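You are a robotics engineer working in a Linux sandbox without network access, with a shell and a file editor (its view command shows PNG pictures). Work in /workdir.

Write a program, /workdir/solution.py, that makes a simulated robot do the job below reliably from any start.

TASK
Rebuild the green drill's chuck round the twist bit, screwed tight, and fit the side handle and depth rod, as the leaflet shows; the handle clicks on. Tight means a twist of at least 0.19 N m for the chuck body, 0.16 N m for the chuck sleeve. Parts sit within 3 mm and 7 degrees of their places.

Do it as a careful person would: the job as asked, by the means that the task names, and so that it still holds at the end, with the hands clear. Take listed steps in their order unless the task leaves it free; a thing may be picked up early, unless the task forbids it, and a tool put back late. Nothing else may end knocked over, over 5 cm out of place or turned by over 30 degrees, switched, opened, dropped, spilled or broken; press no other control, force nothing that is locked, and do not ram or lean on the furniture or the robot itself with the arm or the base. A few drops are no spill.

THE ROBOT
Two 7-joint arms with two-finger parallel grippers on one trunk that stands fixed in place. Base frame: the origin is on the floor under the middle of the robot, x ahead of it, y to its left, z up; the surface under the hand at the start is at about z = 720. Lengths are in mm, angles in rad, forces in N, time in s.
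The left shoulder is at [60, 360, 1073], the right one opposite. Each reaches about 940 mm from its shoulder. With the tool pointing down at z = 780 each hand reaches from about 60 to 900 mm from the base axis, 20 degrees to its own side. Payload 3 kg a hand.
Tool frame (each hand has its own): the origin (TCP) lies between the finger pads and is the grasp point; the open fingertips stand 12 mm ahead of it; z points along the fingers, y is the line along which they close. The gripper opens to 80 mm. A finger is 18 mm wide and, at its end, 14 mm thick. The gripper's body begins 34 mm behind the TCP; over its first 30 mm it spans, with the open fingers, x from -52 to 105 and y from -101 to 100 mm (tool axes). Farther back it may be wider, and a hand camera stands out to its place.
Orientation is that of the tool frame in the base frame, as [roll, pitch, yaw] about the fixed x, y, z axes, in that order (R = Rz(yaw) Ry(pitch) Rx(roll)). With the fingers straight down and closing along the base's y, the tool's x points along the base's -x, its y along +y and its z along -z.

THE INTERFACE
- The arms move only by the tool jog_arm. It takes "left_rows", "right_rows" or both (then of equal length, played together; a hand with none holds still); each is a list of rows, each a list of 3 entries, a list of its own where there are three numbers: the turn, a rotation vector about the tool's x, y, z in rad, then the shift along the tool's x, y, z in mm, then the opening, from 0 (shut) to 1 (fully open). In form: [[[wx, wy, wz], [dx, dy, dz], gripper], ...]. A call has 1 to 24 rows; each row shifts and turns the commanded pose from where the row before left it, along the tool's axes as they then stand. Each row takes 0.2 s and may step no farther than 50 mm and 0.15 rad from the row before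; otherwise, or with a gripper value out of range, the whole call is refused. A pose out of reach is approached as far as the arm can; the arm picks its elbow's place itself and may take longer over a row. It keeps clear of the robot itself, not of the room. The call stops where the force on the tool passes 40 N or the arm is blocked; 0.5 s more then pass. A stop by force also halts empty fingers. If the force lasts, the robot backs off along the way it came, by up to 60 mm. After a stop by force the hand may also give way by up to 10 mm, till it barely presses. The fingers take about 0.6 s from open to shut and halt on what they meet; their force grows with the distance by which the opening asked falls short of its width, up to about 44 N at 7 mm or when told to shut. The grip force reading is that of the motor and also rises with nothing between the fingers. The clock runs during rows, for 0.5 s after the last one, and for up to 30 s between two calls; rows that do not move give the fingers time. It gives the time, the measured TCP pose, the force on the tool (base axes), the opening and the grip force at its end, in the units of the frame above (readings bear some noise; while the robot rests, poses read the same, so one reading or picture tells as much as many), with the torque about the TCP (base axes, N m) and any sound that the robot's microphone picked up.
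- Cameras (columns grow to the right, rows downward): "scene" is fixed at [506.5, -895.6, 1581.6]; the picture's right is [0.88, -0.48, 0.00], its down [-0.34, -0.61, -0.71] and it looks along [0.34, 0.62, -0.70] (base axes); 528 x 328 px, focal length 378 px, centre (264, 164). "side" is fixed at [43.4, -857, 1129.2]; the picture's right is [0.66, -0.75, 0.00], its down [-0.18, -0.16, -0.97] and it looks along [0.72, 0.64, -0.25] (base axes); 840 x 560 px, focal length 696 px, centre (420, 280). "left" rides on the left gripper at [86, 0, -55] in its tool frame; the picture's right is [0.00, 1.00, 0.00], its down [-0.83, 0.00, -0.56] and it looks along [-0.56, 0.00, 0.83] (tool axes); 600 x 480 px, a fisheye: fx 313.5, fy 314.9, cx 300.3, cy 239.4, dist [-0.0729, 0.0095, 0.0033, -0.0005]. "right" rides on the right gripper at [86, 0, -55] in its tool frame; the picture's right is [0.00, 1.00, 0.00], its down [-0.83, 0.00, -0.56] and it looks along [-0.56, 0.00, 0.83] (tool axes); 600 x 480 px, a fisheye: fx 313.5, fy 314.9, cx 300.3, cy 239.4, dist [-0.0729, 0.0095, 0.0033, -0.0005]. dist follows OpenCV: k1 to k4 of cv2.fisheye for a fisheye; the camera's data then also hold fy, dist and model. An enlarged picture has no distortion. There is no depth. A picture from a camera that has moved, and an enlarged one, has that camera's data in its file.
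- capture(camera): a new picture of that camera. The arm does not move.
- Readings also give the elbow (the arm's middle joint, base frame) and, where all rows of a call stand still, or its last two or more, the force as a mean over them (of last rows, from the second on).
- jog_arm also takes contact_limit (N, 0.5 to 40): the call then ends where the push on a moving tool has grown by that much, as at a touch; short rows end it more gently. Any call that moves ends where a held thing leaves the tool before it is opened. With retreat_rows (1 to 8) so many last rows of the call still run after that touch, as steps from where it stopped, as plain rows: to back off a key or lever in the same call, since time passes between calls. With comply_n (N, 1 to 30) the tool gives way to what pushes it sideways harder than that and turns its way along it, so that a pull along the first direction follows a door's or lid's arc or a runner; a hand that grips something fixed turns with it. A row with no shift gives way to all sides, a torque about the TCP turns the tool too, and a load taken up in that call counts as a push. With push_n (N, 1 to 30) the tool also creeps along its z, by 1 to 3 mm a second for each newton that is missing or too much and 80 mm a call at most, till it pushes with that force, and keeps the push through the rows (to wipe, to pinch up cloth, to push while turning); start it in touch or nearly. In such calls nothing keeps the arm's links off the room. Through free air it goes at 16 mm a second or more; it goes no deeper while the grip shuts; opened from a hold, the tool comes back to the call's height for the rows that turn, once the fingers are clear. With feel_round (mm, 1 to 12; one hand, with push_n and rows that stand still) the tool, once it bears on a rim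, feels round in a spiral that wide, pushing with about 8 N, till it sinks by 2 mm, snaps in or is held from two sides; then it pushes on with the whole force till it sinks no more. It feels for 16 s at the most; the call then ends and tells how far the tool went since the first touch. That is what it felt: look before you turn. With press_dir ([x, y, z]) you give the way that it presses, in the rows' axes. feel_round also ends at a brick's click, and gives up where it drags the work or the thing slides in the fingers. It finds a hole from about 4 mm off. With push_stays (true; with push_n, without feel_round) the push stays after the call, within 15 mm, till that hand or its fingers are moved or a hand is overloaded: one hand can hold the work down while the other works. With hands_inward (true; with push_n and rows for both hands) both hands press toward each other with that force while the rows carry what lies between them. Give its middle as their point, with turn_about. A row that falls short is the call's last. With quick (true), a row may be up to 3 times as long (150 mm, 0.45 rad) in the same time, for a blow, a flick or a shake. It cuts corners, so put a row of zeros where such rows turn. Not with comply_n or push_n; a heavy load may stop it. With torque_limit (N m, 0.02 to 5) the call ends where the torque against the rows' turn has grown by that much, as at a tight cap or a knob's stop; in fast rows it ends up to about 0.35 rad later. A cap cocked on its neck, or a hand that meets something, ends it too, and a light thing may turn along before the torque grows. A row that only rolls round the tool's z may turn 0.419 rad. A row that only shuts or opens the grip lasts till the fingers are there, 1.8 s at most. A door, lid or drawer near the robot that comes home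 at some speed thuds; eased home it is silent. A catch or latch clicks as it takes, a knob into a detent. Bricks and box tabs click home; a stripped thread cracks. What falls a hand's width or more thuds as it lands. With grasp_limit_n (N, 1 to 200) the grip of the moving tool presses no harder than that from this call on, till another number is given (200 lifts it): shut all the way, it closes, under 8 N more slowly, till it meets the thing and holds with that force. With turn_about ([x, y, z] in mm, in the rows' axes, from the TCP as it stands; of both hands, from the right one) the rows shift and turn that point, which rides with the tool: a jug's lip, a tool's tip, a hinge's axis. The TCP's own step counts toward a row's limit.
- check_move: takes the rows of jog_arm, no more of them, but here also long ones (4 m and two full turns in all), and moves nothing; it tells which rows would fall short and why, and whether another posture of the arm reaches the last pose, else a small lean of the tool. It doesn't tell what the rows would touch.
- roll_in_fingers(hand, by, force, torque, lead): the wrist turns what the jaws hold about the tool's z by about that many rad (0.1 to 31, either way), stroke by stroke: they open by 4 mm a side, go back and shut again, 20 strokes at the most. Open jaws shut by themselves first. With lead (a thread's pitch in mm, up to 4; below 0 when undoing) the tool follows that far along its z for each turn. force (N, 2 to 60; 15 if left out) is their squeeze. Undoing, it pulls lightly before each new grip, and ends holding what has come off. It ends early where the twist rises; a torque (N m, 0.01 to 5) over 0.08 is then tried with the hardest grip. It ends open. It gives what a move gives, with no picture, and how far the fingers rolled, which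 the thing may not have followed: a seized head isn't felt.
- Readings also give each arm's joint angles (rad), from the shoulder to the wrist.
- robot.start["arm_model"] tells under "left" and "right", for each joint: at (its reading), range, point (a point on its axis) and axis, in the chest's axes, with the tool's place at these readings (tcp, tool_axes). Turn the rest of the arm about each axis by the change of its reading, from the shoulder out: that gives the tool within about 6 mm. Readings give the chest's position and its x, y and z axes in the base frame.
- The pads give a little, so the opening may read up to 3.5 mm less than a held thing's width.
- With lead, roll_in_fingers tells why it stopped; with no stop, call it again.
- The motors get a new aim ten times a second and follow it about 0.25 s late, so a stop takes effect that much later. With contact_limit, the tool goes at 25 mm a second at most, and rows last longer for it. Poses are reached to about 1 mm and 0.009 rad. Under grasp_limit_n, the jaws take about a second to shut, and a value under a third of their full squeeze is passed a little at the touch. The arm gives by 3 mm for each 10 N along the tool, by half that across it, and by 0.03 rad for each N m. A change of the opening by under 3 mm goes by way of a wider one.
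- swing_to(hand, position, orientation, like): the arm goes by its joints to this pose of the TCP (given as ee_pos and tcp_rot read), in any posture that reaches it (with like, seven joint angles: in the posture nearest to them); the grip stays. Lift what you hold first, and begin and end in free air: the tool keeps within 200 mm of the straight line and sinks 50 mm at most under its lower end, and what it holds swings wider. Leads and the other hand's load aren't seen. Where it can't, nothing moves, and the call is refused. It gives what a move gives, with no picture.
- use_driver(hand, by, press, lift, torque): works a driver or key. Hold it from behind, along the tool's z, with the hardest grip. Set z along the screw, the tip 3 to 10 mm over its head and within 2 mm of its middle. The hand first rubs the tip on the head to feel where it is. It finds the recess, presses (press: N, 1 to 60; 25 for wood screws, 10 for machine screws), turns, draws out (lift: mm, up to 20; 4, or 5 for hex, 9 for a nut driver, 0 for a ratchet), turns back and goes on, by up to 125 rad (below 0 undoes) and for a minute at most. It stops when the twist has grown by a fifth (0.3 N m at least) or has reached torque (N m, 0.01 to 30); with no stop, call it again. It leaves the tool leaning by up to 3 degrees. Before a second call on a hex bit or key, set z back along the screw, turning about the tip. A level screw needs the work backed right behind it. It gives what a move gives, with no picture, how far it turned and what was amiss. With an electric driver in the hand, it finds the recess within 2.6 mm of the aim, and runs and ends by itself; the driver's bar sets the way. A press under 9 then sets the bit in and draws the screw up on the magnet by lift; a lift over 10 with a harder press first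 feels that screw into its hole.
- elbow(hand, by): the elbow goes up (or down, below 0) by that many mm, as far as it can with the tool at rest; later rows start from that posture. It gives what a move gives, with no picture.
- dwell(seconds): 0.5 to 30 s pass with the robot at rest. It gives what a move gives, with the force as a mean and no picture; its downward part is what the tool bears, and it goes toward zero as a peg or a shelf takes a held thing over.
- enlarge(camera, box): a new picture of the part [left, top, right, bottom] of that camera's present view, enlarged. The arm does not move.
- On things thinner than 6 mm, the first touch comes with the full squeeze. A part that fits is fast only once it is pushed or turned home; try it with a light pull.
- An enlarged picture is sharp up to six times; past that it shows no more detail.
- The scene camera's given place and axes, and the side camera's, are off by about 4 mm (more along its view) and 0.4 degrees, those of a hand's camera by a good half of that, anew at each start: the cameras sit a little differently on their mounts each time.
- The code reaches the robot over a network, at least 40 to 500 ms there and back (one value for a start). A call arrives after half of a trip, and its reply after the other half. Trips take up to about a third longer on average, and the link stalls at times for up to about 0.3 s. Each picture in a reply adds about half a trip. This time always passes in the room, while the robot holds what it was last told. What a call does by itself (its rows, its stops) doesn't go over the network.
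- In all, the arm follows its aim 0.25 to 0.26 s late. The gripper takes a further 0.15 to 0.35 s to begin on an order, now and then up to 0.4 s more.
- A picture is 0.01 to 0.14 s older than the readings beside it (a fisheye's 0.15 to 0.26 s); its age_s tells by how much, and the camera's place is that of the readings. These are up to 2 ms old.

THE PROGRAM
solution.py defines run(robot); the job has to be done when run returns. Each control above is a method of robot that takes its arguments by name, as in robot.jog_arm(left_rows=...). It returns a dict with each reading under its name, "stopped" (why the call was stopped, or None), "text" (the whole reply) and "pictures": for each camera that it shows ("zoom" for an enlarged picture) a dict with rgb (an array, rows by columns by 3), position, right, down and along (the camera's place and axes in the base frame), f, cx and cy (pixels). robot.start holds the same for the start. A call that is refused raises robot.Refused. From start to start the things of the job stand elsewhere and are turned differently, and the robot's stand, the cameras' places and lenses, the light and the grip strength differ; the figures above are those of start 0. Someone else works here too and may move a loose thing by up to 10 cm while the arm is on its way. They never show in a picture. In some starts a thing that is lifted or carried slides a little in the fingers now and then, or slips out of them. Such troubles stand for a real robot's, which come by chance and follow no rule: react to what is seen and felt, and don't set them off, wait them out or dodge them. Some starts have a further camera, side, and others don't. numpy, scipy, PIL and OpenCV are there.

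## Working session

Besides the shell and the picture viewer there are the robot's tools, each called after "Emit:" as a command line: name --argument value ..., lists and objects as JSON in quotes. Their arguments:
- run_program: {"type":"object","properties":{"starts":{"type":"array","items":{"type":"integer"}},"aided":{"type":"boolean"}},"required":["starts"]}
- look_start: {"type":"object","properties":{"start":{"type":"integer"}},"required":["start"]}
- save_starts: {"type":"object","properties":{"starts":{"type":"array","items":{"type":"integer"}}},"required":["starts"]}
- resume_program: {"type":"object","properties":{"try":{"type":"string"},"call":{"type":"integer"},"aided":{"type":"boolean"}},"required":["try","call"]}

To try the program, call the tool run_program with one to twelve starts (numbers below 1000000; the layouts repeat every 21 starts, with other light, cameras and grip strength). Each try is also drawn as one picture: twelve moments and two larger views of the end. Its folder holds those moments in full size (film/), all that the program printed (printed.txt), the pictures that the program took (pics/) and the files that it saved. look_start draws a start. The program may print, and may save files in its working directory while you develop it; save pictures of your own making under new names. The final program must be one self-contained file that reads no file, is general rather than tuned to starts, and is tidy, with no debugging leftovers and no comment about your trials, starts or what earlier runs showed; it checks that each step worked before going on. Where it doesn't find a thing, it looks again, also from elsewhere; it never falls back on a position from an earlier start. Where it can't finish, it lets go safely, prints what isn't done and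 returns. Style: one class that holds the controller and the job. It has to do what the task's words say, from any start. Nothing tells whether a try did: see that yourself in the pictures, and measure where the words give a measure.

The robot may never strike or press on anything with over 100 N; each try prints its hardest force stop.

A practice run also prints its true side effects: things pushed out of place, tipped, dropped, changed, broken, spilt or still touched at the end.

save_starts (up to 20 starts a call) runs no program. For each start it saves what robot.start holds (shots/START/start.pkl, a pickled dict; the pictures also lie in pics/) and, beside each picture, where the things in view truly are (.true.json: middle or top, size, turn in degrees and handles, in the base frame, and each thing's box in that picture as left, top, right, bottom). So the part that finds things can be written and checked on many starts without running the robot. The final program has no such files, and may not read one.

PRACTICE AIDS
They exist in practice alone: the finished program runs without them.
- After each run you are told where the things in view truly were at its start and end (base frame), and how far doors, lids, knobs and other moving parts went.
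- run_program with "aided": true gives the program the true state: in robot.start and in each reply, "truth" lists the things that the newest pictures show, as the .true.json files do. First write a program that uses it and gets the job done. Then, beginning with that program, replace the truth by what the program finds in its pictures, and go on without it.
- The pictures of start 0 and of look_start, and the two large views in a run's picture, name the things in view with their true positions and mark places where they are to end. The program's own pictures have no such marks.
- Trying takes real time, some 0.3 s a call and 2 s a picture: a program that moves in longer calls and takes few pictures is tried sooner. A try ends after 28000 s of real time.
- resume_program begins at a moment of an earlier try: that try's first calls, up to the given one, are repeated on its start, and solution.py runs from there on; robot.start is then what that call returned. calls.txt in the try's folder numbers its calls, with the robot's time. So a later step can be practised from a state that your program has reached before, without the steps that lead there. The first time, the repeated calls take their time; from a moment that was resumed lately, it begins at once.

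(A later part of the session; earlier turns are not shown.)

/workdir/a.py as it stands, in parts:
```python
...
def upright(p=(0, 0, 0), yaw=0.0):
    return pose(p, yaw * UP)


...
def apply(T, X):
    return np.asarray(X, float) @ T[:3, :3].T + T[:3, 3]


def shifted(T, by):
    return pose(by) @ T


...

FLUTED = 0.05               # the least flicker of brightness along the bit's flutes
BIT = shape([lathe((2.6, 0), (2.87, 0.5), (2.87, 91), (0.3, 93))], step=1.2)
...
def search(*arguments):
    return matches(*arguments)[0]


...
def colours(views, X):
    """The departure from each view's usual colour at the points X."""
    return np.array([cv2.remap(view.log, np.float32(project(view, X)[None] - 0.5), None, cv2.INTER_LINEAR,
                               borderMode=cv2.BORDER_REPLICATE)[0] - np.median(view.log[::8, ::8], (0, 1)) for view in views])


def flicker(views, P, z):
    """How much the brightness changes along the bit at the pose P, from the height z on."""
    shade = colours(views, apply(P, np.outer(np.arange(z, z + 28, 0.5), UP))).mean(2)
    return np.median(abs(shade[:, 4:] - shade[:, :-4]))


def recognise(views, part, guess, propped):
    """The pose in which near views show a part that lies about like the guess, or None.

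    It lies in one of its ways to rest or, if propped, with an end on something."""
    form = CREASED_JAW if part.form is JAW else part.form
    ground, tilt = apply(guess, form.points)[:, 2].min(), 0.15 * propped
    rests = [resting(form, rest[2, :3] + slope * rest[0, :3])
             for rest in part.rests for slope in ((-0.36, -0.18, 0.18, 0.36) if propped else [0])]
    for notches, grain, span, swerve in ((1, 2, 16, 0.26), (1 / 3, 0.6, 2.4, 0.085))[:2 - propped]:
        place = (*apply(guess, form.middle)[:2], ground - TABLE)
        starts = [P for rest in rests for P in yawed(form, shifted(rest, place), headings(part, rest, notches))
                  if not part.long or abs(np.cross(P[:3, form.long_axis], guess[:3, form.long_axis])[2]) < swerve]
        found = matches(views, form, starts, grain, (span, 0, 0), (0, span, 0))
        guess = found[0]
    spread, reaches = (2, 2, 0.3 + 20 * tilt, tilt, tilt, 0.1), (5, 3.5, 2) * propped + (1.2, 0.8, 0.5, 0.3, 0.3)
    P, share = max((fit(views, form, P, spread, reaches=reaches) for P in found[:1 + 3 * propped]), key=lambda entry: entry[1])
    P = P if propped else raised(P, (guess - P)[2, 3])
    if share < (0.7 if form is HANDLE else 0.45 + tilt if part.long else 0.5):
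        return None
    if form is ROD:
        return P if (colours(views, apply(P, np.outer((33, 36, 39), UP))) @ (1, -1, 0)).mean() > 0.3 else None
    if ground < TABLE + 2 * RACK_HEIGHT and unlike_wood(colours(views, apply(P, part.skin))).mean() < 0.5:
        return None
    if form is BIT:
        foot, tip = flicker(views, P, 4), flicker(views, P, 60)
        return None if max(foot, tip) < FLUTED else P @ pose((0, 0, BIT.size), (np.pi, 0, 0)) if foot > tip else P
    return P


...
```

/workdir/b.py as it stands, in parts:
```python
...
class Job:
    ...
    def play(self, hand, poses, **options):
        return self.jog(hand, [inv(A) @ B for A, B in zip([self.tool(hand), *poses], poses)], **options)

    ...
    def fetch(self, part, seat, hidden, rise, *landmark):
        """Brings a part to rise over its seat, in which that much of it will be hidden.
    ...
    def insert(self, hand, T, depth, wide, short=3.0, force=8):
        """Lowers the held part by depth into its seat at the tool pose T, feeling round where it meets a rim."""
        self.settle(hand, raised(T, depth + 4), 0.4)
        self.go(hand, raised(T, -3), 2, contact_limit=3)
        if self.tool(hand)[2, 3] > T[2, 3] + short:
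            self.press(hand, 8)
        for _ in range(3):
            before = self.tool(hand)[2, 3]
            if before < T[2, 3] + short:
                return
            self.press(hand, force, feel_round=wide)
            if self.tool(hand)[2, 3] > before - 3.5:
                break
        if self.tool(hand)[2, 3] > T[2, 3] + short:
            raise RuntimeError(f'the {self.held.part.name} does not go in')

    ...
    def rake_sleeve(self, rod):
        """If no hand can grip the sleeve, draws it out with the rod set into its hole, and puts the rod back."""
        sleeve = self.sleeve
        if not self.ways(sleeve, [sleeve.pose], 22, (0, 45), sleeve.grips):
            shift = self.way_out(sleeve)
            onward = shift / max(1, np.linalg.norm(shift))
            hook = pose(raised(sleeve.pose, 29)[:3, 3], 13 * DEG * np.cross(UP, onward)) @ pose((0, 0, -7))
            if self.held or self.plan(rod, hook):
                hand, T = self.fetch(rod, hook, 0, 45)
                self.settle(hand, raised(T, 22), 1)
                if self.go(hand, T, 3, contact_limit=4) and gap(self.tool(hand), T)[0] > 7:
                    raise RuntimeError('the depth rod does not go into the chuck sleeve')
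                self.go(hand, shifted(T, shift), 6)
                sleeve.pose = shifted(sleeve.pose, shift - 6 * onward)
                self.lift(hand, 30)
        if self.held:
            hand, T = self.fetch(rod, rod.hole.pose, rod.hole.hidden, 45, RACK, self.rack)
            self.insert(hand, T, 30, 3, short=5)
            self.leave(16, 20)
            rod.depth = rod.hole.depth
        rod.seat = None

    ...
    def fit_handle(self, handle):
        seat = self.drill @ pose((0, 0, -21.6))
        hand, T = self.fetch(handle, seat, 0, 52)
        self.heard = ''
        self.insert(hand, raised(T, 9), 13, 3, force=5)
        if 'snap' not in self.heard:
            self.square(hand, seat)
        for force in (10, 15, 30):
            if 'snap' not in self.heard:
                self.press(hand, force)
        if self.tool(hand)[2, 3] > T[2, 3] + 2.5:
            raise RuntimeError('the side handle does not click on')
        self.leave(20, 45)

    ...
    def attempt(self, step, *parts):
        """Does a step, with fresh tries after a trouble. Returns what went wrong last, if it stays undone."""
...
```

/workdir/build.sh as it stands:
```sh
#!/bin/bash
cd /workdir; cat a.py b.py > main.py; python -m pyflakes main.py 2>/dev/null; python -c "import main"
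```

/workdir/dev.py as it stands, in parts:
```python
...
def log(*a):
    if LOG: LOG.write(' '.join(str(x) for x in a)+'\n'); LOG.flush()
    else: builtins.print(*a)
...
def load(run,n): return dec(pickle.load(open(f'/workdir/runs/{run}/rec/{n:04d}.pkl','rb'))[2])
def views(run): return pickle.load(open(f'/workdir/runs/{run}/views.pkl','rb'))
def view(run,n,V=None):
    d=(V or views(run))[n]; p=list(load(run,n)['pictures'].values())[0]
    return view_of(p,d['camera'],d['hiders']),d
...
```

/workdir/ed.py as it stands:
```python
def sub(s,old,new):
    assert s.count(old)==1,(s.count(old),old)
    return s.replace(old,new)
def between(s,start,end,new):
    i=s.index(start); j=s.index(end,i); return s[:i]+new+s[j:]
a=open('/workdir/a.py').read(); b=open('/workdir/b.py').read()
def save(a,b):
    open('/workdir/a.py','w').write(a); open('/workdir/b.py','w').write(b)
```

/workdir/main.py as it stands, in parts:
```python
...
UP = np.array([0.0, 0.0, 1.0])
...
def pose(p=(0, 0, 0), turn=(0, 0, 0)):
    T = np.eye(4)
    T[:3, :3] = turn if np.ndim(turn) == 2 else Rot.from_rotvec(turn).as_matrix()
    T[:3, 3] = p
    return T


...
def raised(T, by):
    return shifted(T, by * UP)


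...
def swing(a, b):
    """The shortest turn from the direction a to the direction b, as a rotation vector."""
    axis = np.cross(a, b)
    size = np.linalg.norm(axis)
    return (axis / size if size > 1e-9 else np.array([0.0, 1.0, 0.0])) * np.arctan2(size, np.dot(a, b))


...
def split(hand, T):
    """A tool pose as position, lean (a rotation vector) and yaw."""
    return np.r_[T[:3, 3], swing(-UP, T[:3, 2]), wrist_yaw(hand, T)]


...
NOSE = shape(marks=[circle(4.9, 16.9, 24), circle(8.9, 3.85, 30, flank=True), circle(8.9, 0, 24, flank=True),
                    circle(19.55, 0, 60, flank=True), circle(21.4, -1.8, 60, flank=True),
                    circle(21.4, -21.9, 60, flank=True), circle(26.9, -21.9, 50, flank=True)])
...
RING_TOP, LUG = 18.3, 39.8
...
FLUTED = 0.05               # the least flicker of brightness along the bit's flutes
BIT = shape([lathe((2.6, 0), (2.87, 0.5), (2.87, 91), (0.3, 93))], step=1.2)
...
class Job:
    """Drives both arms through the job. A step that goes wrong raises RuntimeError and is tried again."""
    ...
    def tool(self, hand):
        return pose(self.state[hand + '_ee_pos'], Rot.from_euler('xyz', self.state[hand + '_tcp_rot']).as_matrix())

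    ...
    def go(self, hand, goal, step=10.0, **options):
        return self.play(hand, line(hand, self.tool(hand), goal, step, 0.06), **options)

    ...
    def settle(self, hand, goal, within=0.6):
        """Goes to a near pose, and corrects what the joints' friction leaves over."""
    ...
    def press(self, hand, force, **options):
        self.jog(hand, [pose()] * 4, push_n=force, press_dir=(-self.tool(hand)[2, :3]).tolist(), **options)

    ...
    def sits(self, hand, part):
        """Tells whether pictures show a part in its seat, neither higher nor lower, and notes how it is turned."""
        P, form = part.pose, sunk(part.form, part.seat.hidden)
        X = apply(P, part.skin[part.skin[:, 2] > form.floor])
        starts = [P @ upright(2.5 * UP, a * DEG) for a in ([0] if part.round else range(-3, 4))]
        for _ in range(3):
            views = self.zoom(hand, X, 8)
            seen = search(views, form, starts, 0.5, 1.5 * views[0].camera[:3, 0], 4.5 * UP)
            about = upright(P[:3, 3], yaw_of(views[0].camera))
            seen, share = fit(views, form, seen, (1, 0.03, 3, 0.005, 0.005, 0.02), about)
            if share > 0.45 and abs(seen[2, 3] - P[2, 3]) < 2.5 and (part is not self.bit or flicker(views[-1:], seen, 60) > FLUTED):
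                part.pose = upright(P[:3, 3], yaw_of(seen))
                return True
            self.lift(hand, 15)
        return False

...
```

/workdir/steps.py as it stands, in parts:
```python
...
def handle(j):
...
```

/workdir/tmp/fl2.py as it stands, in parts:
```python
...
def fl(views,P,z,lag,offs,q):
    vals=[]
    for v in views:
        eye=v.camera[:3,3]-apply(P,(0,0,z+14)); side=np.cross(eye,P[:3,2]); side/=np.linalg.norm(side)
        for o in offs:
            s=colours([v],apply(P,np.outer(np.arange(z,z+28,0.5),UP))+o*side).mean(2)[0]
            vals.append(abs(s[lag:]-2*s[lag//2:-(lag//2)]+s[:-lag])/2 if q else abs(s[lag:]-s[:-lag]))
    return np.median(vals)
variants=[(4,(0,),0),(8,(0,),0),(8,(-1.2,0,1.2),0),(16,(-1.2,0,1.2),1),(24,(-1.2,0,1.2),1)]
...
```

```bash
cd /workdir && cat > tmp/fl3.py <<'EOF'
exec(open('/workdir/tmp/fl2.py').read().split("res={")[0])
import main
np.set_printoptions(precision=3)
for r in sorted(glob.glob('/workdir/runs/02[23568]_*')):
    run=r.split('/')[-1]
    try: V=views(run)
    except Exception: continue
    seen=set()
    for l in open(r+'/log.txt'):
        m=re.match(r'\s+fit (\d+) (take|<genexpr>) BIT \[\s*([-\d.]+)\s+([-\d.]+)\s+([-\d.]+)\s*\] yaw[-\d.]+ tilt([\d.]+) share=([\d.]+) err\[([^\]]*)\]',l)
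        if m and float(m[6])>60 and float(m[7])>.45 and m[1] not in seen:
            seen.add(m[1])
            n=int(m[1]); t=[t for t in V[n]['truth'] if 'bit' in t['name']]
            if not t: continue
            err=np.array(m[8].split(),float)
            foot=np.array([float(m[i]) for i in (3,4,5)]); c=np.array(t[0]['centre'])+err
            if abs(np.linalg.norm(c-foot)-46.5)>2: continue
            ax=(c-foot)/np.linalg.norm(c-foot); P=pose(foot,swing(UP,ax)); vs=[view(run,k,V)[0] for k in range(n-(1 if m[2]=='take' else 7),n+1) if k in V and V[k]['stack'][0]=='zoom']
            print(run,n,m[2],len(vs),m[7],'FALSE' if np.linalg.norm(err)>20 else 'true ',*[np.array([fl(vs,P,z,*x) for z in (4,60)]) for x in (variants[0],variants[3],variants[4])])
EOF
python tmp/fl3.py
```

```text
023_start1 307 <genexpr> 2 0.76 true  [0.124 0.013] [0.219 0.012] [0.296 0.014]
023_start1 310 take 1 0.62 true  [0.012 0.079] [0.004 0.309] [0.004 0.389]
023_start20 297 <genexpr> 2 0.60 true  [0.01  0.221] [0.016 0.276] [0.022 0.467]
023_start20 300 take 1 0.69 true  [0.024 0.112] [0.019 0.284] [0.037 0.446]
023_start20 324 <genexpr> 2 0.59 true  [0.018 0.182] [0.011 0.306] [0.013 0.306]
023_start20 330 take 1 0.61 true  [0.009 0.121] [0.008 0.186] [0.01  0.268]
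023_start4 299 <genexpr> 2 0.55 true  [0.028 0.185] [0.017 0.246] [0.016 0.288]
023_start4 304 take 1 0.76 true  [0.013 0.195] [0.013 0.235] [0.01  0.287]
025_start49 273 <genexpr> 2 0.56 true  [0.009 0.265] [0.01  0.237] [0.012 0.241]
025_start49 276 take 1 0.55 true  [0.02  0.142] [0.027 0.268] [0.047 0.291]
025_start49 300 <genexpr> 2 0.59 true  [0.206 0.019] [0.153 0.018] [0.18  0.032]
025_start49 303 take 1 0.49 true  [0.015 0.024] [0.011 0.165] [0.019 0.222]
025_start49 361 <genexpr> 2 0.48 FALSE [0.007 0.014] [0.008 0.017] [0.016 0.025]
025_start49 383 <genexpr> 2 0.52 FALSE [0.007 0.011] [0.007 0.012] [0.009 0.022]
025_start49 391 <genexpr> 2 0.52 FALSE [0.011 0.007] [0.008 0.008] [0.018 0.015]
025_start49 405 <genexpr> 2 0.46 FALSE [0.006 0.009] [0.008 0.009] [0.011 0.013]
025_start49 420 <genexpr> 2 0.55 FALSE [0.012 0.011] [0.021 0.009] [0.029 0.012]
025_start49 444 <genexpr> 2 0.68 FALSE [0.015 0.007] [0.018 0.01 ] [0.031 0.011]
025_start49 455 <genexpr> 2 0.67 true  [0.077 0.005] [0.151 0.009] [0.241 0.013]
025_start50 262 <genexpr> 2 0.55 true  [0.112 0.015] [0.228 0.011] [0.262 0.024]
025_start50 266 take 1 0.83 true  [0.021 0.043] [0.005 0.091] [0.008 0.138]
026_start45 410 <genexpr> 2 0.55 true  [0.067 0.05 ] [0.111 0.017] [0.165 0.03 ]
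026_start45 424 <genexpr> 2 0.58 true  [0.046 0.078] [0.021 0.124] [0.035 0.164]
026_start45 428 take 1 0.69 true  [0.009 0.066] [0.008 0.12 ] [0.008 0.252]
026_start45 450 <genexpr> 2 0.81 true  [0.133 0.02 ] [0.305 0.016] [0.321 0.026]
026_start45 453 take 1 0.65 true  [0.004 0.078] [0.003 0.282] [0.006 0.255]
026_start47 314 <genexpr> 2 0.75 true  [0.014 0.115] [0.014 0.249] [0.02  0.277]
026_start47 329 <genexpr> 2 0.72 true  [0.014 0.122] [0.018 0.241] [0.019 0.261]
026_start47 335 take 1 0.67 true  [0.008 0.121] [0.01  0.177] [0.013 0.206]
026_start47 354 <genexpr> 2 0.49 FALSE [0.006 0.007] [0.007 0.006] [0.008 0.007]
026_start47 360 <genexpr> 3 0.49 FALSE [0.009 0.007] [0.006 0.008] [0.009 0.007]
026_start47 378 <genexpr> 2 0.58 FALSE [0.008 0.01 ] [0.008 0.01 ] [0.01 0.02]
026_start47 385 <genexpr> 3 0.92 FALSE [0.006 0.003] [0.004 0.002] [0.005 0.003]
026_start47 395 <genexpr> 2 0.47 FALSE [0.01  0.025] [0.013 0.016] [0.022 0.037]
026_start47 404 <genexpr> 2 0.49 FALSE [0.008 0.007] [0.008 0.006] [0.01  0.011]
026_start47 410 <genexpr> 3 0.48 FALSE [0.008 0.007] [0.01  0.007] [0.011 0.01 ]
026_start47 421 <genexpr> 2 0.48 FALSE [0.007 0.01 ] [0.009 0.019] [0.011 0.033]
026_start47 464 <genexpr> 2 0.48 FALSE [0.006 0.008] [0.006 0.005] [0.007 0.007]
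026_start47 470 <genexpr> 3 0.50 FALSE [0.01  0.007] [0.007 0.007] [0.011 0.007]
026_start47 490 <genexpr> 2 0.48 FALSE [0.012 0.014] [0.008 0.01 ] [0.008 0.014]
026_start47 500 <genexpr> 2 0.71 FALSE [0.007 0.009] [0.007 0.01 ] [0.01  0.016]
026_start47 507 <genexpr> 3 0.71 FALSE [0.005 0.002] [0.004 0.002] [0.006 0.002]
026_start47 526 <genexpr> 2 0.52 FALSE [0.007 0.006] [0.006 0.006] [0.009 0.008]
026_start47 532 <genexpr> 3 0.48 FALSE [0.011 0.009] [0.006 0.008] [0.008 0.012]
026_start47 587 <genexpr> 2 0.49 FALSE [0.007 0.008] [0.006 0.006] [0.007 0.008]
026_start47 614 <genexpr> 2 0.48 FALSE [0.007 0.013] [0.007 0.008] [0.011 0.011]
026_start47 624 <genexpr> 2 0.62 FALSE [0.008 0.012] [0.01  0.009] [0.012 0.017]
026_start47 631 <genexpr> 3 0.93 FALSE [0.005 0.002] [0.003 0.002] [0.004 0.003]
026_start47 644 <genexpr> 2 0.46 FALSE [0.006 0.01 ] [0.007 0.006] [0.008 0.008]
026_start47 698 <genexpr> 2 0.50 FALSE [0.006 0.007] [0.007 0.005] [0.01  0.007]
026_start47 704 <genexpr> 3 0.49 FALSE [0.008 0.007] [0.006 0.01 ] [0.008 0.01 ]
026_start47 729 <genexpr> 2 0.50 FALSE [0.012 0.007] [0.01 0.01] [0.021 0.013]
026_start47 736 <genexpr> 3 0.46 FALSE [0.002 0.003] [0.002 0.003] [0.002 0.004]
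026_start47 754 <genexpr> 2 0.49 FALSE [0.003 0.003] [0.002 0.003] [0.003 0.003]
026_start47 765 <genexpr> 2 0.46 FALSE [0.005 0.008] [0.006 0.006] [0.006 0.008]
026_start47 818 <genexpr> 2 0.48 FALSE [0.005 0.007] [0.006 0.005] [0.009 0.006]
026_start47 824 <genexpr> 3 0.49 FALSE [0.008 0.005] [0.007 0.007] [0.007 0.009]
026_start47 850 <genexpr> 2 0.46 FALSE [0.047 0.049] [0.066 0.067] [0.062 0.14 ]
026_start47 860 <genexpr> 2 0.46 FALSE [0.01  0.007] [0.01  0.009] [0.018 0.009]
026_start47 867 <genexpr> 3 0.46 FALSE [0.002 0.003] [0.002 0.003] [0.003 0.004]
026_start47 876 <genexpr> 2 0.49 FALSE [0.007 0.009] [0.009 0.017] [0.01  0.026]
026_start47 883 <genexpr> 3 0.49 FALSE [0.017 0.008] [0.02  0.007] [0.029 0.01 ]
026_start47 892 <genexpr> 2 0.49 FALSE [0.007 0.006] [0.007 0.008] [0.011 0.009]
026_start47 898 <genexpr> 3 0.47 FALSE [0.008 0.009] [0.007 0.008] [0.011 0.009]
026_start47 908 <genexpr> 2 0.46 FALSE [0.012 0.009] [0.014 0.009] [0.022 0.012]
026_start54 286 <genexpr> 2 0.62 true  [0.196 0.023] [0.264 0.019] [0.303 0.016]
026_start54 301 <genexpr> 2 0.62 true  [0.021 0.283] [0.014 0.463] [0.015 0.452]
026_start54 316 <genexpr> 2 0.62 true  [0.016 0.256] [0.014 0.312] [0.018 0.288]
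026_start54 320 take 1 0.72 true  [0.01  0.216] [0.017 0.34 ] [0.028 0.518]
026_start54 338 <genexpr> 2 0.72 true  [0.017 0.228] [0.01  0.421] [0.013 0.385]
026_start54 341 take 1 0.46 true  [0.019 0.017] [0.009 0.028] [0.018 0.036]
026_start54 357 <genexpr> 2 0.61 true  [0.054 0.028] [0.079 0.014] [0.106 0.022]
026_start54 361 take 1 0.61 true  [0.047 0.048] [0.024 0.074] [0.046 0.08 ]
026_start54 378 take 1 0.69 true  [0.008 0.031] [0.014 0.035] [0.024 0.043]
```

```bash
cd /workdir && cat > tmp/e_c8_3.py <<'EOF'
import sys; sys.path.insert(0,'/workdir')
from ed import *
a=between(a,"def flicker(views, P, z):","def recognise(",'''def flicker(views, P, z):
    """How much the brightness ripples along the bit at the pose P, from the height z on."""
    axis, ripples = apply(P, np.outer(np.arange(z, z + 28, 0.5), UP)), []
    for view, by in product(views, (-1.2, 0, 1.2)):
        across = np.cross(view.camera[:3, 3] - P[:3, 3], P[:3, 2])
        shade = colours([view], axis + by * across / np.linalg.norm(across))[0].mean(1)
        ripples.append(abs((shade[24:] + shade[:-24]) / 2 - shade[12:-12]))
    return np.median(ripples)


''')
a=sub(a,"FLUTED = 0.05 ","FLUTED = 0.07 ")
save(a,b)
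EOF
python tmp/e_c8_3.py && ./build.sh; cat > tmp/fl4.py <<'EOF'
import sys; sys.path.insert(0,'/workdir')
from dev import *
import glob,re
for r in sorted(glob.glob('/workdir/runs/02[23568]_*')):
    run=r.split('/')[-1]
    try: V=views(run)
    except Exception: continue
    seen=set()
    for l in open(r+'/log.txt'):
        m=re.match(r'\s+fit (\d+) (look_into|<genexpr>) BIT \[\s*([-\d.]+)\s+([-\d.]+)\s+([-\d.]+)\s*\] yaw[-\d.]+ tilt([\d.]+) share=([\d.]+) err\[([^\]]*)\]',l)
        if m and float(m[6])<10 and m[1] not in seen and np.linalg.norm(np.array(m[8].split(),float))<5:
            seen.add(m[1]); n=int(m[1]); vs=[view(run,k,V)[0] for k in range(n-7,n+1) if k in V and V[k]['stack'][0]=='zoom']
            P=upright([float(m[i]) for i in (3,4,5)]); print(run,n,len(vs),m[5],m[7],'%.3f'%flicker(vs,P,60),['%.3f'%flicker([v],P,60) for v in vs])
EOF
python tmp/fl4.py
```

```text
028_start77 290 2 960.93 0.72 0.107 ['0.123', '0.089']
```

```bash
cd /workdir && python - <<'EOF'
from ed import *
b=sub(b," and (part is not self.bit or flicker(views[-1:], seen, 60) > FLUTED):",":")
save(a,b)
EOF
./build.sh; cat > solution.py <<'EOF'
import sys; sys.path.insert(0,'/workdir')
from main import *
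def run(robot):
    j=Job(robot); h='left'; j.opening[h]=0
    np.set_printoptions(precision=1,suppress=True)
    def tr():
        r=robot.capture(camera='left'); return [(t['centre'],t['tilt']) for t in r['truth'] if 'rod' in t['name']]
    T0=j.tool(h); print('start',T0[:3,3],j.state['left_ft_force'],tr())
    z0=1044.6; C=None
    def trial(xy,force,wide):
        T=T0.copy(); T[:2,3]=xy; T[2,3]=z0
        j.go(h,raised(j.tool(h),z0+6-j.tool(h)[2,3]),5)
        j.settle(h,raised(T,4),0.4); t0=j.state['time']
        j.go(h,raised(T,-9),2,contact_limit=3); p=j.tool(h)[:3,3]
        if p[2]<z0-4: print(force,'direct',p[:2]); return p[:2]
        j.press(h,force,feel_round=wide); q=j.tool(h)[:3,3]
        print(force,wide,'from',p,'to',q,'IN' if q[2]<z0-4 else 'miss','%.0fs'%(j.state['time']-t0),np.array(j.state['left_ft_force']),tr())
        return q[:2] if q[2]<z0-4 else None
    C=trial(T0[:2,3],3,3)
    if C is None: C=trial(T0[:2,3],2,4)
    if C is None: C=T0[:2,3]+(0.5,0)
    for d in ((1.6,0),(0,1.6),(-1.6,0),(0,-1.6),(1.5,1.5),(-1.5,-1.5)):
        r=trial(C+d,3,3)
EOF
```

```text
(no output)
```

Emit:
resume_program --try "runs/028_start60" --call 563 --aided true

```text
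start 60: the program ran to its end; ended at 1409 s after 52 calls; force stops 6, the hardest at 53 N; side effects: dr rod is still touched; picture: runs/031_start60/film.png
truly, at the start (base frame, mm): chuck jaw middle [775.0, 181.0, 761.0], turned -90.0 degrees; chuck jaw middle [775.0, 131.0, 761.0], turned -90.0 degrees; chuck jaw middle [775.0, 81.0, 761.0], turned -90.0 degrees; lacing twist bit middle [825.0, 130.0, 772.0], turned -90.0 degrees; depth rod middle [825.0, 70.0, 787.0], turned -90.0 degrees; side handle middle [688.0, 287.0, 735.0], turned 92.0 degrees; chuck body middle [614.0, -34.0, 736.0], turned 1.0 degrees; chuck sleeve middle [674.0, -278.0, 738.0], turned 107.0 degrees; spare burr middle [825.0, 190.0, 756.0], turned -90.0 degrees
truly, at the end (base frame, mm): chuck jaw middle [622.0, 19.0, 725.0], turned 0.0 degrees; chuck jaw middle [663.0, 34.0, 723.0], turned 81.0 degrees; chuck jaw middle [775.0, 81.0, 761.0], turned -90.0 degrees; lacing twist bit middle [687.0, -175.0, 723.0], turned 9.0 degrees; depth rod middle [657.0, 37.0, 899.0], turned -82.0 degrees; side handle middle [760.0, 26.0, 734.0], turned 141.0 degrees; chuck body middle [626.0, -28.0, 738.0], turned 56.0 degrees; chuck sleeve middle [674.0, -279.0, 738.0], turned 108.0 degrees; spare burr middle [825.0, 190.0, 756.0], turned -90.0 degrees
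start [653.2  42.8 921.6] [0.2, -0.2, -0.8] [([658.0, 35.0, 871.0], 1)]
3 direct [652.4  43.9]
3 direct [652.3  43.9]
3 direct [651.8  44.7]
3 direct [651.8  44.7]
3 direct [651.6  45. ]
3 direct [651.6  45. ]
3 direct [651.6  45. ]
```

```bash
cd /workdir && grep -E "settle<insert|insert<fit_rod|press<fit_rod" runs/028_start69/log.txt | tail -6 | cut -c1-140;  grep -E "settle<insert|insert<fit_rod|press<fit_rod" runs/028_start68/log.txt | tail -5 | cut -c1-140
```

```text
#235 t=533.4 settle<insert  left=1 cl=8 p=[777.7 -129.1 1072.0] F=[0.7 -0.2 0.0] Mz=0.0 w=5.2  
#261 t=589.6 settle<insert  right=1 cl=8 p=[781.2 -136.2 1016.6] F=[0.5 0.5 -1.4] Mz=-0.02 w=41.9  
#262 t=590.4 settle<insert  right=1 cl=8 p=[781.3 -135.8 1015.6] F=[-0.7 0.2 -2.3] Mz=0.01 w=41.9  
#372 t=855.6 settle<insert  left=3 cl=8 p=[769.3 -169.3 1050.4] F=[0.2 0.7 -0.9] Mz=-0.03 w=4.8  
#373 t=860.4 insert<fit_rod  left=19 cl=3 p=[768.7 -169.4 1016.1] F=[-0.1 0.1 0.2] Mz=-0.03 w=4.8  stopped in row 19: CONTACT
#374 t=861.8 press<fit_rod  left=4 push_n=10 p=[768.5 -169.8 1016.0] F=[-1.3 0.4 10.2] Mz=-0.01 w=4.8  
#410 t=1051.0 settle<insert  left=2 cl=8 p=[771.3 -169.1 1059.2] F=[0.6 -0.6 -1.0] Mz=0.03 w=4.8  
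#411 t=1052.2 settle<insert  left=1 cl=8 p=[771.0 -169.6 1058.8] F=[-0.8 -0.2 -0.8] Mz=0.02 w=4.8  
#412 t=1053.2 settle<insert  left=1 cl=8 p=[770.0 -169.3 1058.9] F=[0.1 0.3 0.2] Mz=0.0 w=4.8  
#413 t=1058.1 insert<fit_rod  left=19 cl=3 p=[770.7 -168.9 1025.2] F=[-0.4 -0.7 0.4] Mz=-0.03 w=4.8  stopped in row 19: CONTACT
#414 t=1059.8 press<fit_rod  left=4 push_n=10 p=[770.5 -169.2 1025.0] F=[-0.5 0.2 10.2] Mz=-0.03 w=4.8  
```

```bash
cd /workdir && cat > e3.py <<'EOF'
from dev import *
import dev
class Feel(Job):
    def run(s):
        s.attempt(s.survey); s.attempt(s.fit_handle,s.handle); s.attempt(s.trials,s.rod)
    def trials(s,rod):
        rng=np.random.default_rng()
        for k in range(getattr(s,'k',0),12):
            s.k=k+1
            if s.held: s.held.tries=0
            if k%2==0 or not s.held or not ok: hand,T=s.fetch(rod,s.handle.pose@pose((LUG,0,RING_TOP-30)),29,45,NOSE,s.drill)
            a=rng.uniform(0,6.28); d=1.7*np.array([np.cos(a),np.sin(a),0]); G=shifted(T,d)
            s.settle(hand,raised(G,34),0.4); t0=s.state['time']
            s.go(hand,raised(G,20),2,contact_limit=3); p=s.tool(hand)[:3,3]; m='ABC'[k%3]
            if p[2]<T[2,3]+25: m='direct'
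            elif m=='A': s.press(hand,8,feel_round=3)
            elif m=='B': s.press(hand,3,feel_round=3)
            else:
                Q=s.tool(hand); u=np.arange(1,25)
                for r0 in (0,2):
                    pts=[shifted(Q,(r0+2*i/24)*np.array([np.cos(i*.75),np.sin(i*.75),0])) for i in u]
                    for c in (0,8,16):
                        z=s.tool(hand)[2,3]
                        if z>T[2,3]+25: s.play(hand,[raised(P,z-Q[2,3]) for P in pts[c:c+8]],push_n=2,press_dir=(-Q[2,:3]).tolist())
            q=s.tool(hand)[:3,3]; ok=q[2]<T[2,3]+25
            dev.log('TRIAL',m,'d',d[:2],'first',p-T[:3,3],'end',q-T[:3,3],'IN' if ok else 'miss','%.0fs'%(s.state['time']-t0))
            s.go(hand,raised(s.tool(hand),T[2,3]+40-q[2]),5)
EOF
cat > solution.py <<'EOF'
import sys; sys.path.insert(0,'/workdir')
import dev, e3
def run(robot): dev.go(robot,job=e3.Feel)
EOF
```

```text
(no output)
```

Emit:
run_program --starts '[69,64,68,74]' --aided true

```text
start 69: the program ran to its end; ended at 452 s after 194 calls; force stops 0; side effects: dr rod is still touched; picture: runs/032_start69/film.png
truly, at the start (base frame, mm): chuck jaw middle [775.0, 181.0, 761.0], turned -90.0 degrees; chuck jaw middle [775.0, 131.0, 761.0], turned -90.0 degrees; chuck jaw middle [775.0, 81.0, 761.0], turned -90.0 degrees; lacing twist bit middle [825.0, 130.0, 772.0], turned -90.0 degrees; depth rod middle [825.0, 70.0, 787.0], turned -90.0 degrees; side handle middle [666.0, 61.0, 735.0], turned 60.0 degrees; chuck body middle [847.0, -344.0, 736.0], turned -97.0 degrees; chuck sleeve middle [634.0, -140.0, 738.0], turned -134.0 degrees
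truly, at the end (base frame, mm): chuck jaw middle [775.0, 181.0, 761.0], turned -90.0 degrees; chuck jaw middle [775.0, 131.0, 761.0], turned -90.0 degrees; chuck jaw middle [775.0, 81.0, 761.0], turned -90.0 degrees; lacing twist bit middle [825.0, 130.0, 772.0], turned -90.0 degrees; depth rod middle [780.0, -172.0, 1009.0], turned -52.0 degrees; side handle middle [780.0, -85.0, 933.0], turned -89.0 degrees; chuck body middle [847.0, -344.0, 736.0], turned -97.0 degrees; chuck sleeve middle [634.0, -140.0, 738.0], turned -134.0 degrees

start 64: the program ran to its end; ended at 501 s after 213 calls; force stops 0; side effects: dr rod is still touched; picture: runs/032_start64/film.png
truly, at the start (base frame, mm): chuck jaw middle [775.0, 281.0, 761.0], turned -90.0 degrees; chuck jaw middle [775.0, 231.0, 761.0], turned -90.0 degrees; chuck jaw middle [775.0, 181.0, 761.0], turned -90.0 degrees; lacing twist bit middle [825.0, 230.0, 772.0], turned -90.0 degrees; depth rod middle [825.0, 170.0, 787.0], turned -90.0 degrees; side handle middle [691.0, 372.0, 735.0], turned 16.0 degrees; chuck body middle [726.0, -301.0, 736.0], turned 74.0 degrees; chuck sleeve middle [637.0, -168.0, 738.0], turned -172.0 degrees
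truly, at the end (base frame, mm): chuck jaw middle [775.0, 281.0, 761.0], turned -90.0 degrees; chuck jaw middle [775.0, 231.0, 761.0], turned -90.0 degrees; chuck jaw middle [775.0, 181.0, 761.0], turned -90.0 degrees; lacing twist bit middle [825.0, 230.0, 772.0], turned -90.0 degrees; depth rod middle [779.0, -70.0, 1008.0], turned -6.0 degrees; side handle middle [781.0, 15.0, 933.0], turned -91.0 degrees; chuck body middle [726.0, -301.0, 736.0], turned 74.0 degrees; chuck sleeve middle [637.0, -168.0, 738.0], turned -172.0 degrees; drill leaflet middle [1031.0, -238.0, 853.0], turned -95.0 degrees

start 68: the program ran to its end; ended at 454 s after 194 calls; force stops 0; side effects: dr rod is still touched; picture: runs/032_start68/film.png
truly, at the start (base frame, mm): chuck jaw middle [775.0, 181.0, 761.0], turned -90.0 degrees; chuck jaw middle [775.0, 131.0, 761.0], turned -90.0 degrees; chuck jaw middle [775.0, 81.0, 761.0], turned -90.0 degrees; lacing twist bit middle [825.0, 130.0, 772.0], turned -90.0 degrees; depth rod middle [825.0, 70.0, 787.0], turned -90.0 degrees; side handle middle [696.0, 10.0, 735.0], turned 3.0 degrees; chuck body middle [698.0, -118.0, 736.0], turned -122.0 degrees; chuck sleeve middle [705.0, -438.0, 738.0], turned 64.0 degrees
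truly, at the end (base frame, mm): chuck jaw middle [775.0, 181.0, 761.0], turned -90.0 degrees; chuck jaw middle [775.0, 131.0, 761.0], turned -90.0 degrees; chuck jaw middle [775.0, 81.0, 761.0], turned -90.0 degrees; lacing twist bit middle [825.0, 130.0, 772.0], turned -90.0 degrees; depth rod middle [779.0, -169.0, 1009.0], turned -52.0 degrees; side handle middle [780.0, -85.0, 933.0], turned -90.0 degrees; chuck body middle [698.0, -118.0, 736.0], turned -122.0 degrees; chuck sleeve middle [705.0, -438.0, 738.0], turned 64.0 degrees

start 74: the program ran to its end; ended at 508 s after 214 calls; force stops 0; side effects: dr rod is still touched; picture: runs/032_start74/film.png
truly, at the start (base frame, mm): chuck jaw middle [775.0, 181.0, 761.0], turned -90.0 degrees; chuck jaw middle [775.0, 131.0, 761.0], turned -90.0 degrees; chuck jaw middle [775.0, 81.0, 761.0], turned -90.0 degrees; lacing twist bit middle [825.0, 130.0, 772.0], turned -90.0 degrees; depth rod middle [825.0, 70.0, 787.0], turned -90.0 degrees; side handle middle [686.0, 201.0, 735.0], turned 80.0 degrees; chuck body middle [625.0, -143.0, 736.0], turned 52.0 degrees; chuck sleeve middle [701.0, -424.0, 738.0], turned -42.0 degrees; spare burr middle [825.0, 190.0, 756.0], turned -90.0 degrees
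truly, at the end (base frame, mm): chuck jaw middle [775.0, 181.0, 761.0], turned -90.0 degrees; chuck jaw middle [775.0, 131.0, 761.0], turned -90.0 degrees; chuck jaw middle [775.0, 81.0, 761.0], turned -90.0 degrees; lacing twist bit middle [825.0, 130.0, 772.0], turned -90.0 degrees; depth rod middle [780.0, -171.0, 1008.0], turned -49.0 degrees; side handle middle [780.0, -85.0, 933.0], turned -90.0 degrees; chuck body middle [625.0, -143.0, 736.0], turned 52.0 degrees; chuck sleeve middle [701.0, -424.0, 738.0], turned -42.0 degrees; drill leaflet middle [1027.0, -425.0, 853.0], turned -86.0 degrees
```

```bash
cd /workdir; grep -h TRIAL runs/032*/log.txt | sort -k2,2 | cut -c1-130; for r in runs/032*/log.txt; do grep -E "insert<fit_handle|square|press<fit_handle|sits HANDLE|press<insert.*w=57" $r | cut -c1-170; echo; done
```

```text
TRIAL A d [ 1.31 -1.09] first [ 0.83 -1.57 29.02] end [ 0.03  2.23 -0.98] IN 11s
TRIAL A d [ 1.32 -1.08] first [ 1.59 -0.67 30.35] end [-1.81 -2.57  0.45] IN 10s
TRIAL A d [ 1.58 -0.62] first [ 1.45 -1.3  28.83] end [ 1.35 -2.5  -0.87] IN 21s
TRIAL A d [ 1.66 -0.37] first [ 2.06  0.16 30.11] end [-2.54 -1.34  0.11] IN 10s
TRIAL A d [-0.65  1.57] first [ 0.46  1.1  30.11] end [-2.54 -1.8   0.21] IN 10s
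TRIAL A d [-0.96  1.4 ] first [-0.68  1.31 29.13] end [ 2.42  1.51 -0.57] IN 8s
TRIAL A d [-0.99 -1.38] first [-1.23 -1.6  30.01] end [1.97 1.9  0.01] IN 12s
TRIAL A d [-1.54 -0.72] first [-1.8  -0.61 29.99] end [-1.7  -2.11 28.79] miss 19s
TRIAL A d [-1.7  -0.09] first [-1.56 -0.78 30.4 ] end [ 1.24 -0.18 29.2 ] miss 19s
TRIAL A d [0.06 1.7 ] first [-0.26  1.96 30.02] end [-0.36 -1.24 22.62] IN 20s
TRIAL A d [0.67 1.56] first [ 0.47  1.04 28.45] end [-1.33 -1.06 -1.65] IN 10s
TRIAL A d [0.9  1.45] first [ 0.37  1.51 30.01] end [ 0.87 -1.19 -0.49] IN 21s
TRIAL A d [1.68 0.29] first [ 1.33  0.38 28.73] end [ 2.43 -1.62 -1.17] IN 20s
TRIAL B d [-0.21  1.69] first [-0.27  1.88 28.83] end [ 2.63  0.78 28.73] miss 19s
TRIAL B d [-0.58 -1.6 ] first [-0.85 -1.66 30.45] end [0.55 0.84 0.35] IN 11s
TRIAL B d [-0.92 -1.43] first [-0.95 -1.97 28.94] end [ 0.55 -1.37 -0.06] IN 10s
TRIAL B d [-1.35  1.03] first [-1.23  1.61 29.71] end [ 0.07 -2.09 -0.49] IN 13s
TRIAL B d [-1.41 -0.95] first [-0.46 -1.12 27.72] end [ 1.74  0.18 -1.08] IN 23s
TRIAL B d [-1.47  0.85] first [-1.91  1.03 30.15] end [-1.21  0.93  0.25] IN 8s
TRIAL B d [-1.51  0.77] first [-1.98  0.81 29.13] end [ 0.62 -1.29 -0.77] IN 12s
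TRIAL B d [-1.69 -0.16] first [-1.69  0.18 30.08] end [-1.39 -0.12  0.18] IN 8s
TRIAL B d [-1.7   0.08] first [-1.78 -0.16 29.3 ] end [ 0.22 -0.36 -0.8 ] IN 9s
TRIAL B d [0.11 1.7 ] first [ 0.26  1.88 30.29] end [-0.74  0.58  0.39] IN 10s
TRIAL B d [0.37 1.66] first [ 0.36  1.66 30.01] end [-0.64 -0.74 -0.19] IN 10s
TRIAL B d [0.97 1.39] first [ 0.41  1.46 30.56] end [-0.29 -1.14  1.06] IN 10s
TRIAL B d [1.15 1.25] first [ 0.84  0.66 28.02] end [-0.16 -1.04 -0.48] IN 10s
TRIAL B d [1.66 0.38] first [ 1.6   0.39 30.09] end [ 1.1  -0.01  0.09] IN 8s
TRIAL C d [-1.38 -1.  ] first [-1.58 -0.96 29.4 ] end [-1.18 -1.66 22.1 ] IN 8s
TRIAL C d [-1.47  0.85] first [-1.43  1.44 28.45] end [ 0.17  0.54 21.95] IN 10s
TRIAL C d [-1.58  0.62] first [-1.34  0.98 30.39] end [ 1.26 -0.12 23.29] IN 12s
TRIAL C d [-1.59  0.59] first [-2.35  0.   30.33] end [ 0.85 -1.2  22.23] IN 13s
TRIAL C d [-1.6  -0.56] first [-2.37 -0.17 29.22] end [-1.17 -1.07 22.92] IN 8s
TRIAL C d [-1.68  0.24] first [-1.25  0.23 28.94] end [-0.15 -0.67 22.84] IN 9s
TRIAL C d [-1.69  0.13] first [-2.26  0.68 29.02] end [-0.66 -0.32 21.62] IN 10s
TRIAL C d [0.17 1.69] first [-0.49  1.86 30.86] end [ 1.61  0.86 23.96] IN 11s
TRIAL C d [1.14 1.26] first [ 0.55  0.56 30.02] end [ 1.35 -0.44 22.62] IN 9s
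TRIAL C d [1.21 1.2 ] first [ 1.54  1.22 30.1 ] end [ 3.04 -0.28 21.1 ] IN 8s
TRIAL C d [1.39 0.98] first [ 0.8   0.39 29.09] end [ 1.6   0.09 22.99] IN 7s
TRIAL direct d [ 0.44 -1.64] first [-0.11 -1.12 19.54] end [-0.11 -1.12 19.54] IN 2s
TRIAL direct d [ 0.63 -1.58] first [ 1.17 -1.36 19.7 ] end [ 1.17 -1.36 19.7 ] IN 2s
TRIAL direct d [ 1.56 -0.68] first [ 0.65 -0.06 19.95] end [ 0.65 -0.06 19.95] IN 2s
TRIAL direct d [ 1.7  -0.05] first [ 1.47 -0.06 20.6 ] end [ 1.47 -0.06 20.6 ] IN 2s
TRIAL direct d [-0.29 -1.68] first [-0.33 -1.2  20.61] end [-0.33 -1.2  20.61] IN 2s
TRIAL direct d [-1.   -1.38] first [-0.89 -0.62 20.48] end [-0.89 -0.62 20.48] IN 2s
TRIAL direct d [-1.01 -1.37] first [ 0.05 -1.24 20.22] end [ 0.05 -1.24 20.22] IN 2s
TRIAL direct d [-1.62  0.52] first [-2.24  0.8  20.81] end [-2.24  0.8  20.81] IN 2s
TRIAL direct d [-1.64 -0.45] first [-1.1  -0.21 18.99] end [-1.1  -0.21 18.99] IN 2s
TRIAL direct d [1.33 1.06] first [ 1.49  0.88 20.24] end [ 1.49  0.88 20.24] IN 3s
#65 t=127.1 insert<fit_handle  right=10 cl=3 p=[780.1 -30.5 943.6] F=[0.5 2.3 -1.2] Mz=-0.02 w=57.6  stopped in row 10: CONTACT
  fit 68 square HANDLE [780.33 -29.76 926.96] yaw-91.1 tilt0.1 share=0.83 err[ 0.2  0.5 -1.1] true yaw-91.0 tilt0 z[927.0, 958.0]
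#69 t=131.1 press<fit_handle  right=4 push_n=10 p=[779.9 -30.2 933.9] F=[-2.6 1.4 6.9] Mz=-0.03 w=57.6  heard: snap
  fit 74 sits HANDLE [780.02 -29.61 917.32] yaw-91.1 tilt0.1 share=0.75 err[-0.1  0.6 -0.7] true yaw-91.0 tilt0 z[918.0, 948.0]

#48 t=103.6 insert<fit_handle  right=11 cl=3 p=[779.7 -129.0 940.6] F=[-0.2 0.5 -0.3] Mz=-0.01 w=57.9  
  fit 51 square HANDLE [ 779.78 -130.58  923.13] yaw-89.7 tilt2.7 share=0.85 err[ 0.5  0.3 -1. ] true yaw-90.0 tilt3 z[916.0, 957.0]
#52 t=108.5 press<fit_handle  right=4 push_n=10 p=[780.0 -129.3 935.3] F=[0.3 -0.5 6.9] Mz=-0.01 w=57.9  heard: snap
  fit 57 sits HANDLE [ 779.89 -129.91  916.98] yaw-89.6 tilt0.2 share=0.72 err[-0.4  0.4 -1.3] true yaw-90.0 tilt0 z[918.0, 948.0]

#51 t=89.0 insert<fit_handle  right=11 cl=3 p=[779.8 -130.3 941.7] F=[-0.2 0.0 -1.0] Mz=0.01 w=57.5  
  fit 54 square HANDLE [ 779.7  -130.11  924.39] yaw-89.6 tilt0.4 share=0.81 err[ 0.4  0.2 -1. ] true yaw-89.0 tilt1 z[924.0, 956.0]
#55 t=92.5 press<fit_handle  right=4 push_n=10 p=[780.0 -130.0 934.4] F=[-1.0 -0.1 9.0] Mz=0.04 w=57.5  heard: snap
  fit 60 sits HANDLE [ 780.02 -129.8   917.65] yaw-89.5 tilt0.2 share=0.75 err[-0.3  0.5 -0.4] true yaw-89.0 tilt0 z[918.0, 948.0]

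#69 t=134.9 insert<fit_handle  right=10 cl=3 p=[779.9 -129.1 948.3] F=[0.5 0.2 -1.7] Mz=-0.01 w=57.5  stopped in row 8: CONTACT
#70 t=136.5 press<insert  right=4 push_n=8 p=[780.0 -129.0 939.9] F=[-3.4 0.2 0.2] Mz=0.04 w=57.5  
  fit 73 square HANDLE [ 780.36 -129.87  924.  ] yaw-89.6 tilt0.3 share=0.82 err[-0.   0.4 -1.2] true yaw-90.0 tilt1 z[924.0, 955.0]
#74 t=141.1 press<fit_handle  right=4 push_n=10 p=[779.6 -129.2 933.1] F=[-6.7 -1.9 7.5] Mz=-0.02 w=57.5  heard: snap
  fit 79 sits HANDLE [ 779.81 -130.07  917.97] yaw-89.6 tilt0.2 share=0.67 err[-0.5  0.2 -0.2] true yaw-90.0 tilt0 z[918.0, 948.0]
```

```bash
cd /workdir && python - <<'EOF'
from ed import *
b=sub(b,"""            self.press(hand, 8)
        for _ in range(3):""","""            self.press(hand, force)
        for _ in range(3):""")
b=sub(b,"self.insert(hand, T, 30, 3, short=5)\n            self.leave","self.insert(hand, T, 30, 3, short=5, force=3)\n            self.leave")
b=sub(b,"self.insert(hand, T, 30, 3, short=5)\n        self.press","self.insert(hand, T, 30, 3, short=5, force=3)\n        self.press")
save(a,b)
EOF
./build.sh; cat > sl3.py <<'EOF'
# where dropped parts came to rest
import glob,re,pickle,numpy as np,sys
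np.set_printoptions(precision=0,suppress=True)
rows=[]
for r in sorted(glob.glob('runs/0[12][0-9]_*')):
    try: V=pickle.load(open(r+'/views.pkl','rb')); L=open(r+'/log.txt').read().split('\n')
    except Exception: continue
    for i,l in enumerate(L):
        m=re.match(r'>>> (\d+) Trouble: the (\w+) (\w+) slipped( \(induced)?',l)
        if not m: continue
        n=int(m[1]); prev=[x for x in L[:i] if x.startswith('#')][-1]
        p=np.array(re.search(r'p=\[([^\]]*)\]',prev)[1].split(),float)
        for k in sorted(V):
            if k>n and V[k].get('truth'):
                c=[t for t in V[k]['truth'] if m[3] in t['name'] and not (m[3]=='jaw' and (abs(t['centre'][2]-761)<1.5 and abs(t['centre'][0]-775)<2 or abs(t['centre'][2]-978)<2))]
                if c:
                    t=min(c,key=lambda t:np.linalg.norm(np.array(t['centre'][:2])-p[:2])); rows.append((m[3],p,np.array(t['centre']),t['tilt'],r[5:],'ind' if m[4] else 'REAL')); break
for nm in ('handle','body','jaw','bit','sleeve','rod'):
    R=[x for x in rows if x[0]==nm]; print(nm,len(R))
    for x in R:
        d=np.linalg.norm((x[2]-x[1])[:2])
        if d>70 or x[2][2]<700: print('   ',x[1],'->',x[2],'tilt',x[3],'d%.0f'%d,x[4],x[5])
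EOF
python sl3.py
```

```text
handle 15
    [ 703.  -28. 1046.] -> [637.  68. 735.] tilt 0 d117 015_start1 REAL
    [ 711.  -30. 1054.] -> [683.  39. 735.] tilt 0 d75 016_start1 REAL
    [621.  55. 785.] -> [665. -15. 735.] tilt 0 d82 016_start10 REAL
    [633.  46. 899.] -> [595. 131. 735.] tilt 0 d93 016_start15 REAL
    [779. -32. 963.] -> [649. 141. 734.] tilt 165 d216 019_start7 ind
    [779. -32. 987.] -> [550. 243. 735.] tilt 0 d358 025_start57 ind
    [780. -30. 986.] -> [491. -50.  15.] tilt 0 d289 025_start59 ind
body 12
    [ 726. -442.  792.] -> [ 803. -440.  736.] tilt 0 d77 019_start0 ind
    [779. -28. 989.] -> [701.  48. 736.] tilt 0 d109 019_start1 ind
    [ 653. -142. 1035.] -> [ 658. -231.  736.] tilt 0 d89 023_start10 REAL
    [ 718. -382.  792.] -> [ 817. -382.  736.] tilt 0 d99 025_start50 ind
jaw 42
    [ 777.  -69. 1034.] -> [ 684. -109.  723.] tilt 90 d102 019_start13 ind
    [652.  21. 743.] -> [556.  22. 911.] tilt 12 d96 019_start2 ind
    [ 773.  -18. 1029.] -> [600. -51. 782.] tilt 2 d176 025_start50 ind
    [654.  -1. 921.] -> [714. -91. 723.] tilt 90 d108 025_start51 REAL
    [ 769. -137. 1030.] -> [ 599. -170.  723.] tilt 90 d173 026_start45 ind
    [ 792. -126. 1010.] -> [653.  61. 736.] tilt 0 d233 026_start47 ind
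    [653.  21. 790.] -> [738.  84. 725.] tilt 83 d106 028_start60 REAL
    [628.  75. 792.] -> [632. 163. 723.] tilt 90 d88 028_start71 REAL
bit 14
    [ 638. -122. 1031.] -> [ 409. -333.    3.] tilt 90 d311 026_start47 REAL
    [ 653. -132. 1082.] -> [ 686. -197.  723.] tilt 90 d73 026_start54 ind
sleeve 6
    [ 665. -407.  785.] -> [ 745. -411.  738.] tilt 0 d80 019_start13 ind
    [ 667. -191. 1058.] -> [600. -88. 741.] tilt 90 d123 028_start74 REAL
rod 6
    [ 652.  -91. 1175.] -> [ 370. -122.    6.] tilt 93 d284 022_start25 REAL
    [ 618. -103.  852.] -> [636. -32. 726.] tilt 93 d73 028_start74 REAL
```

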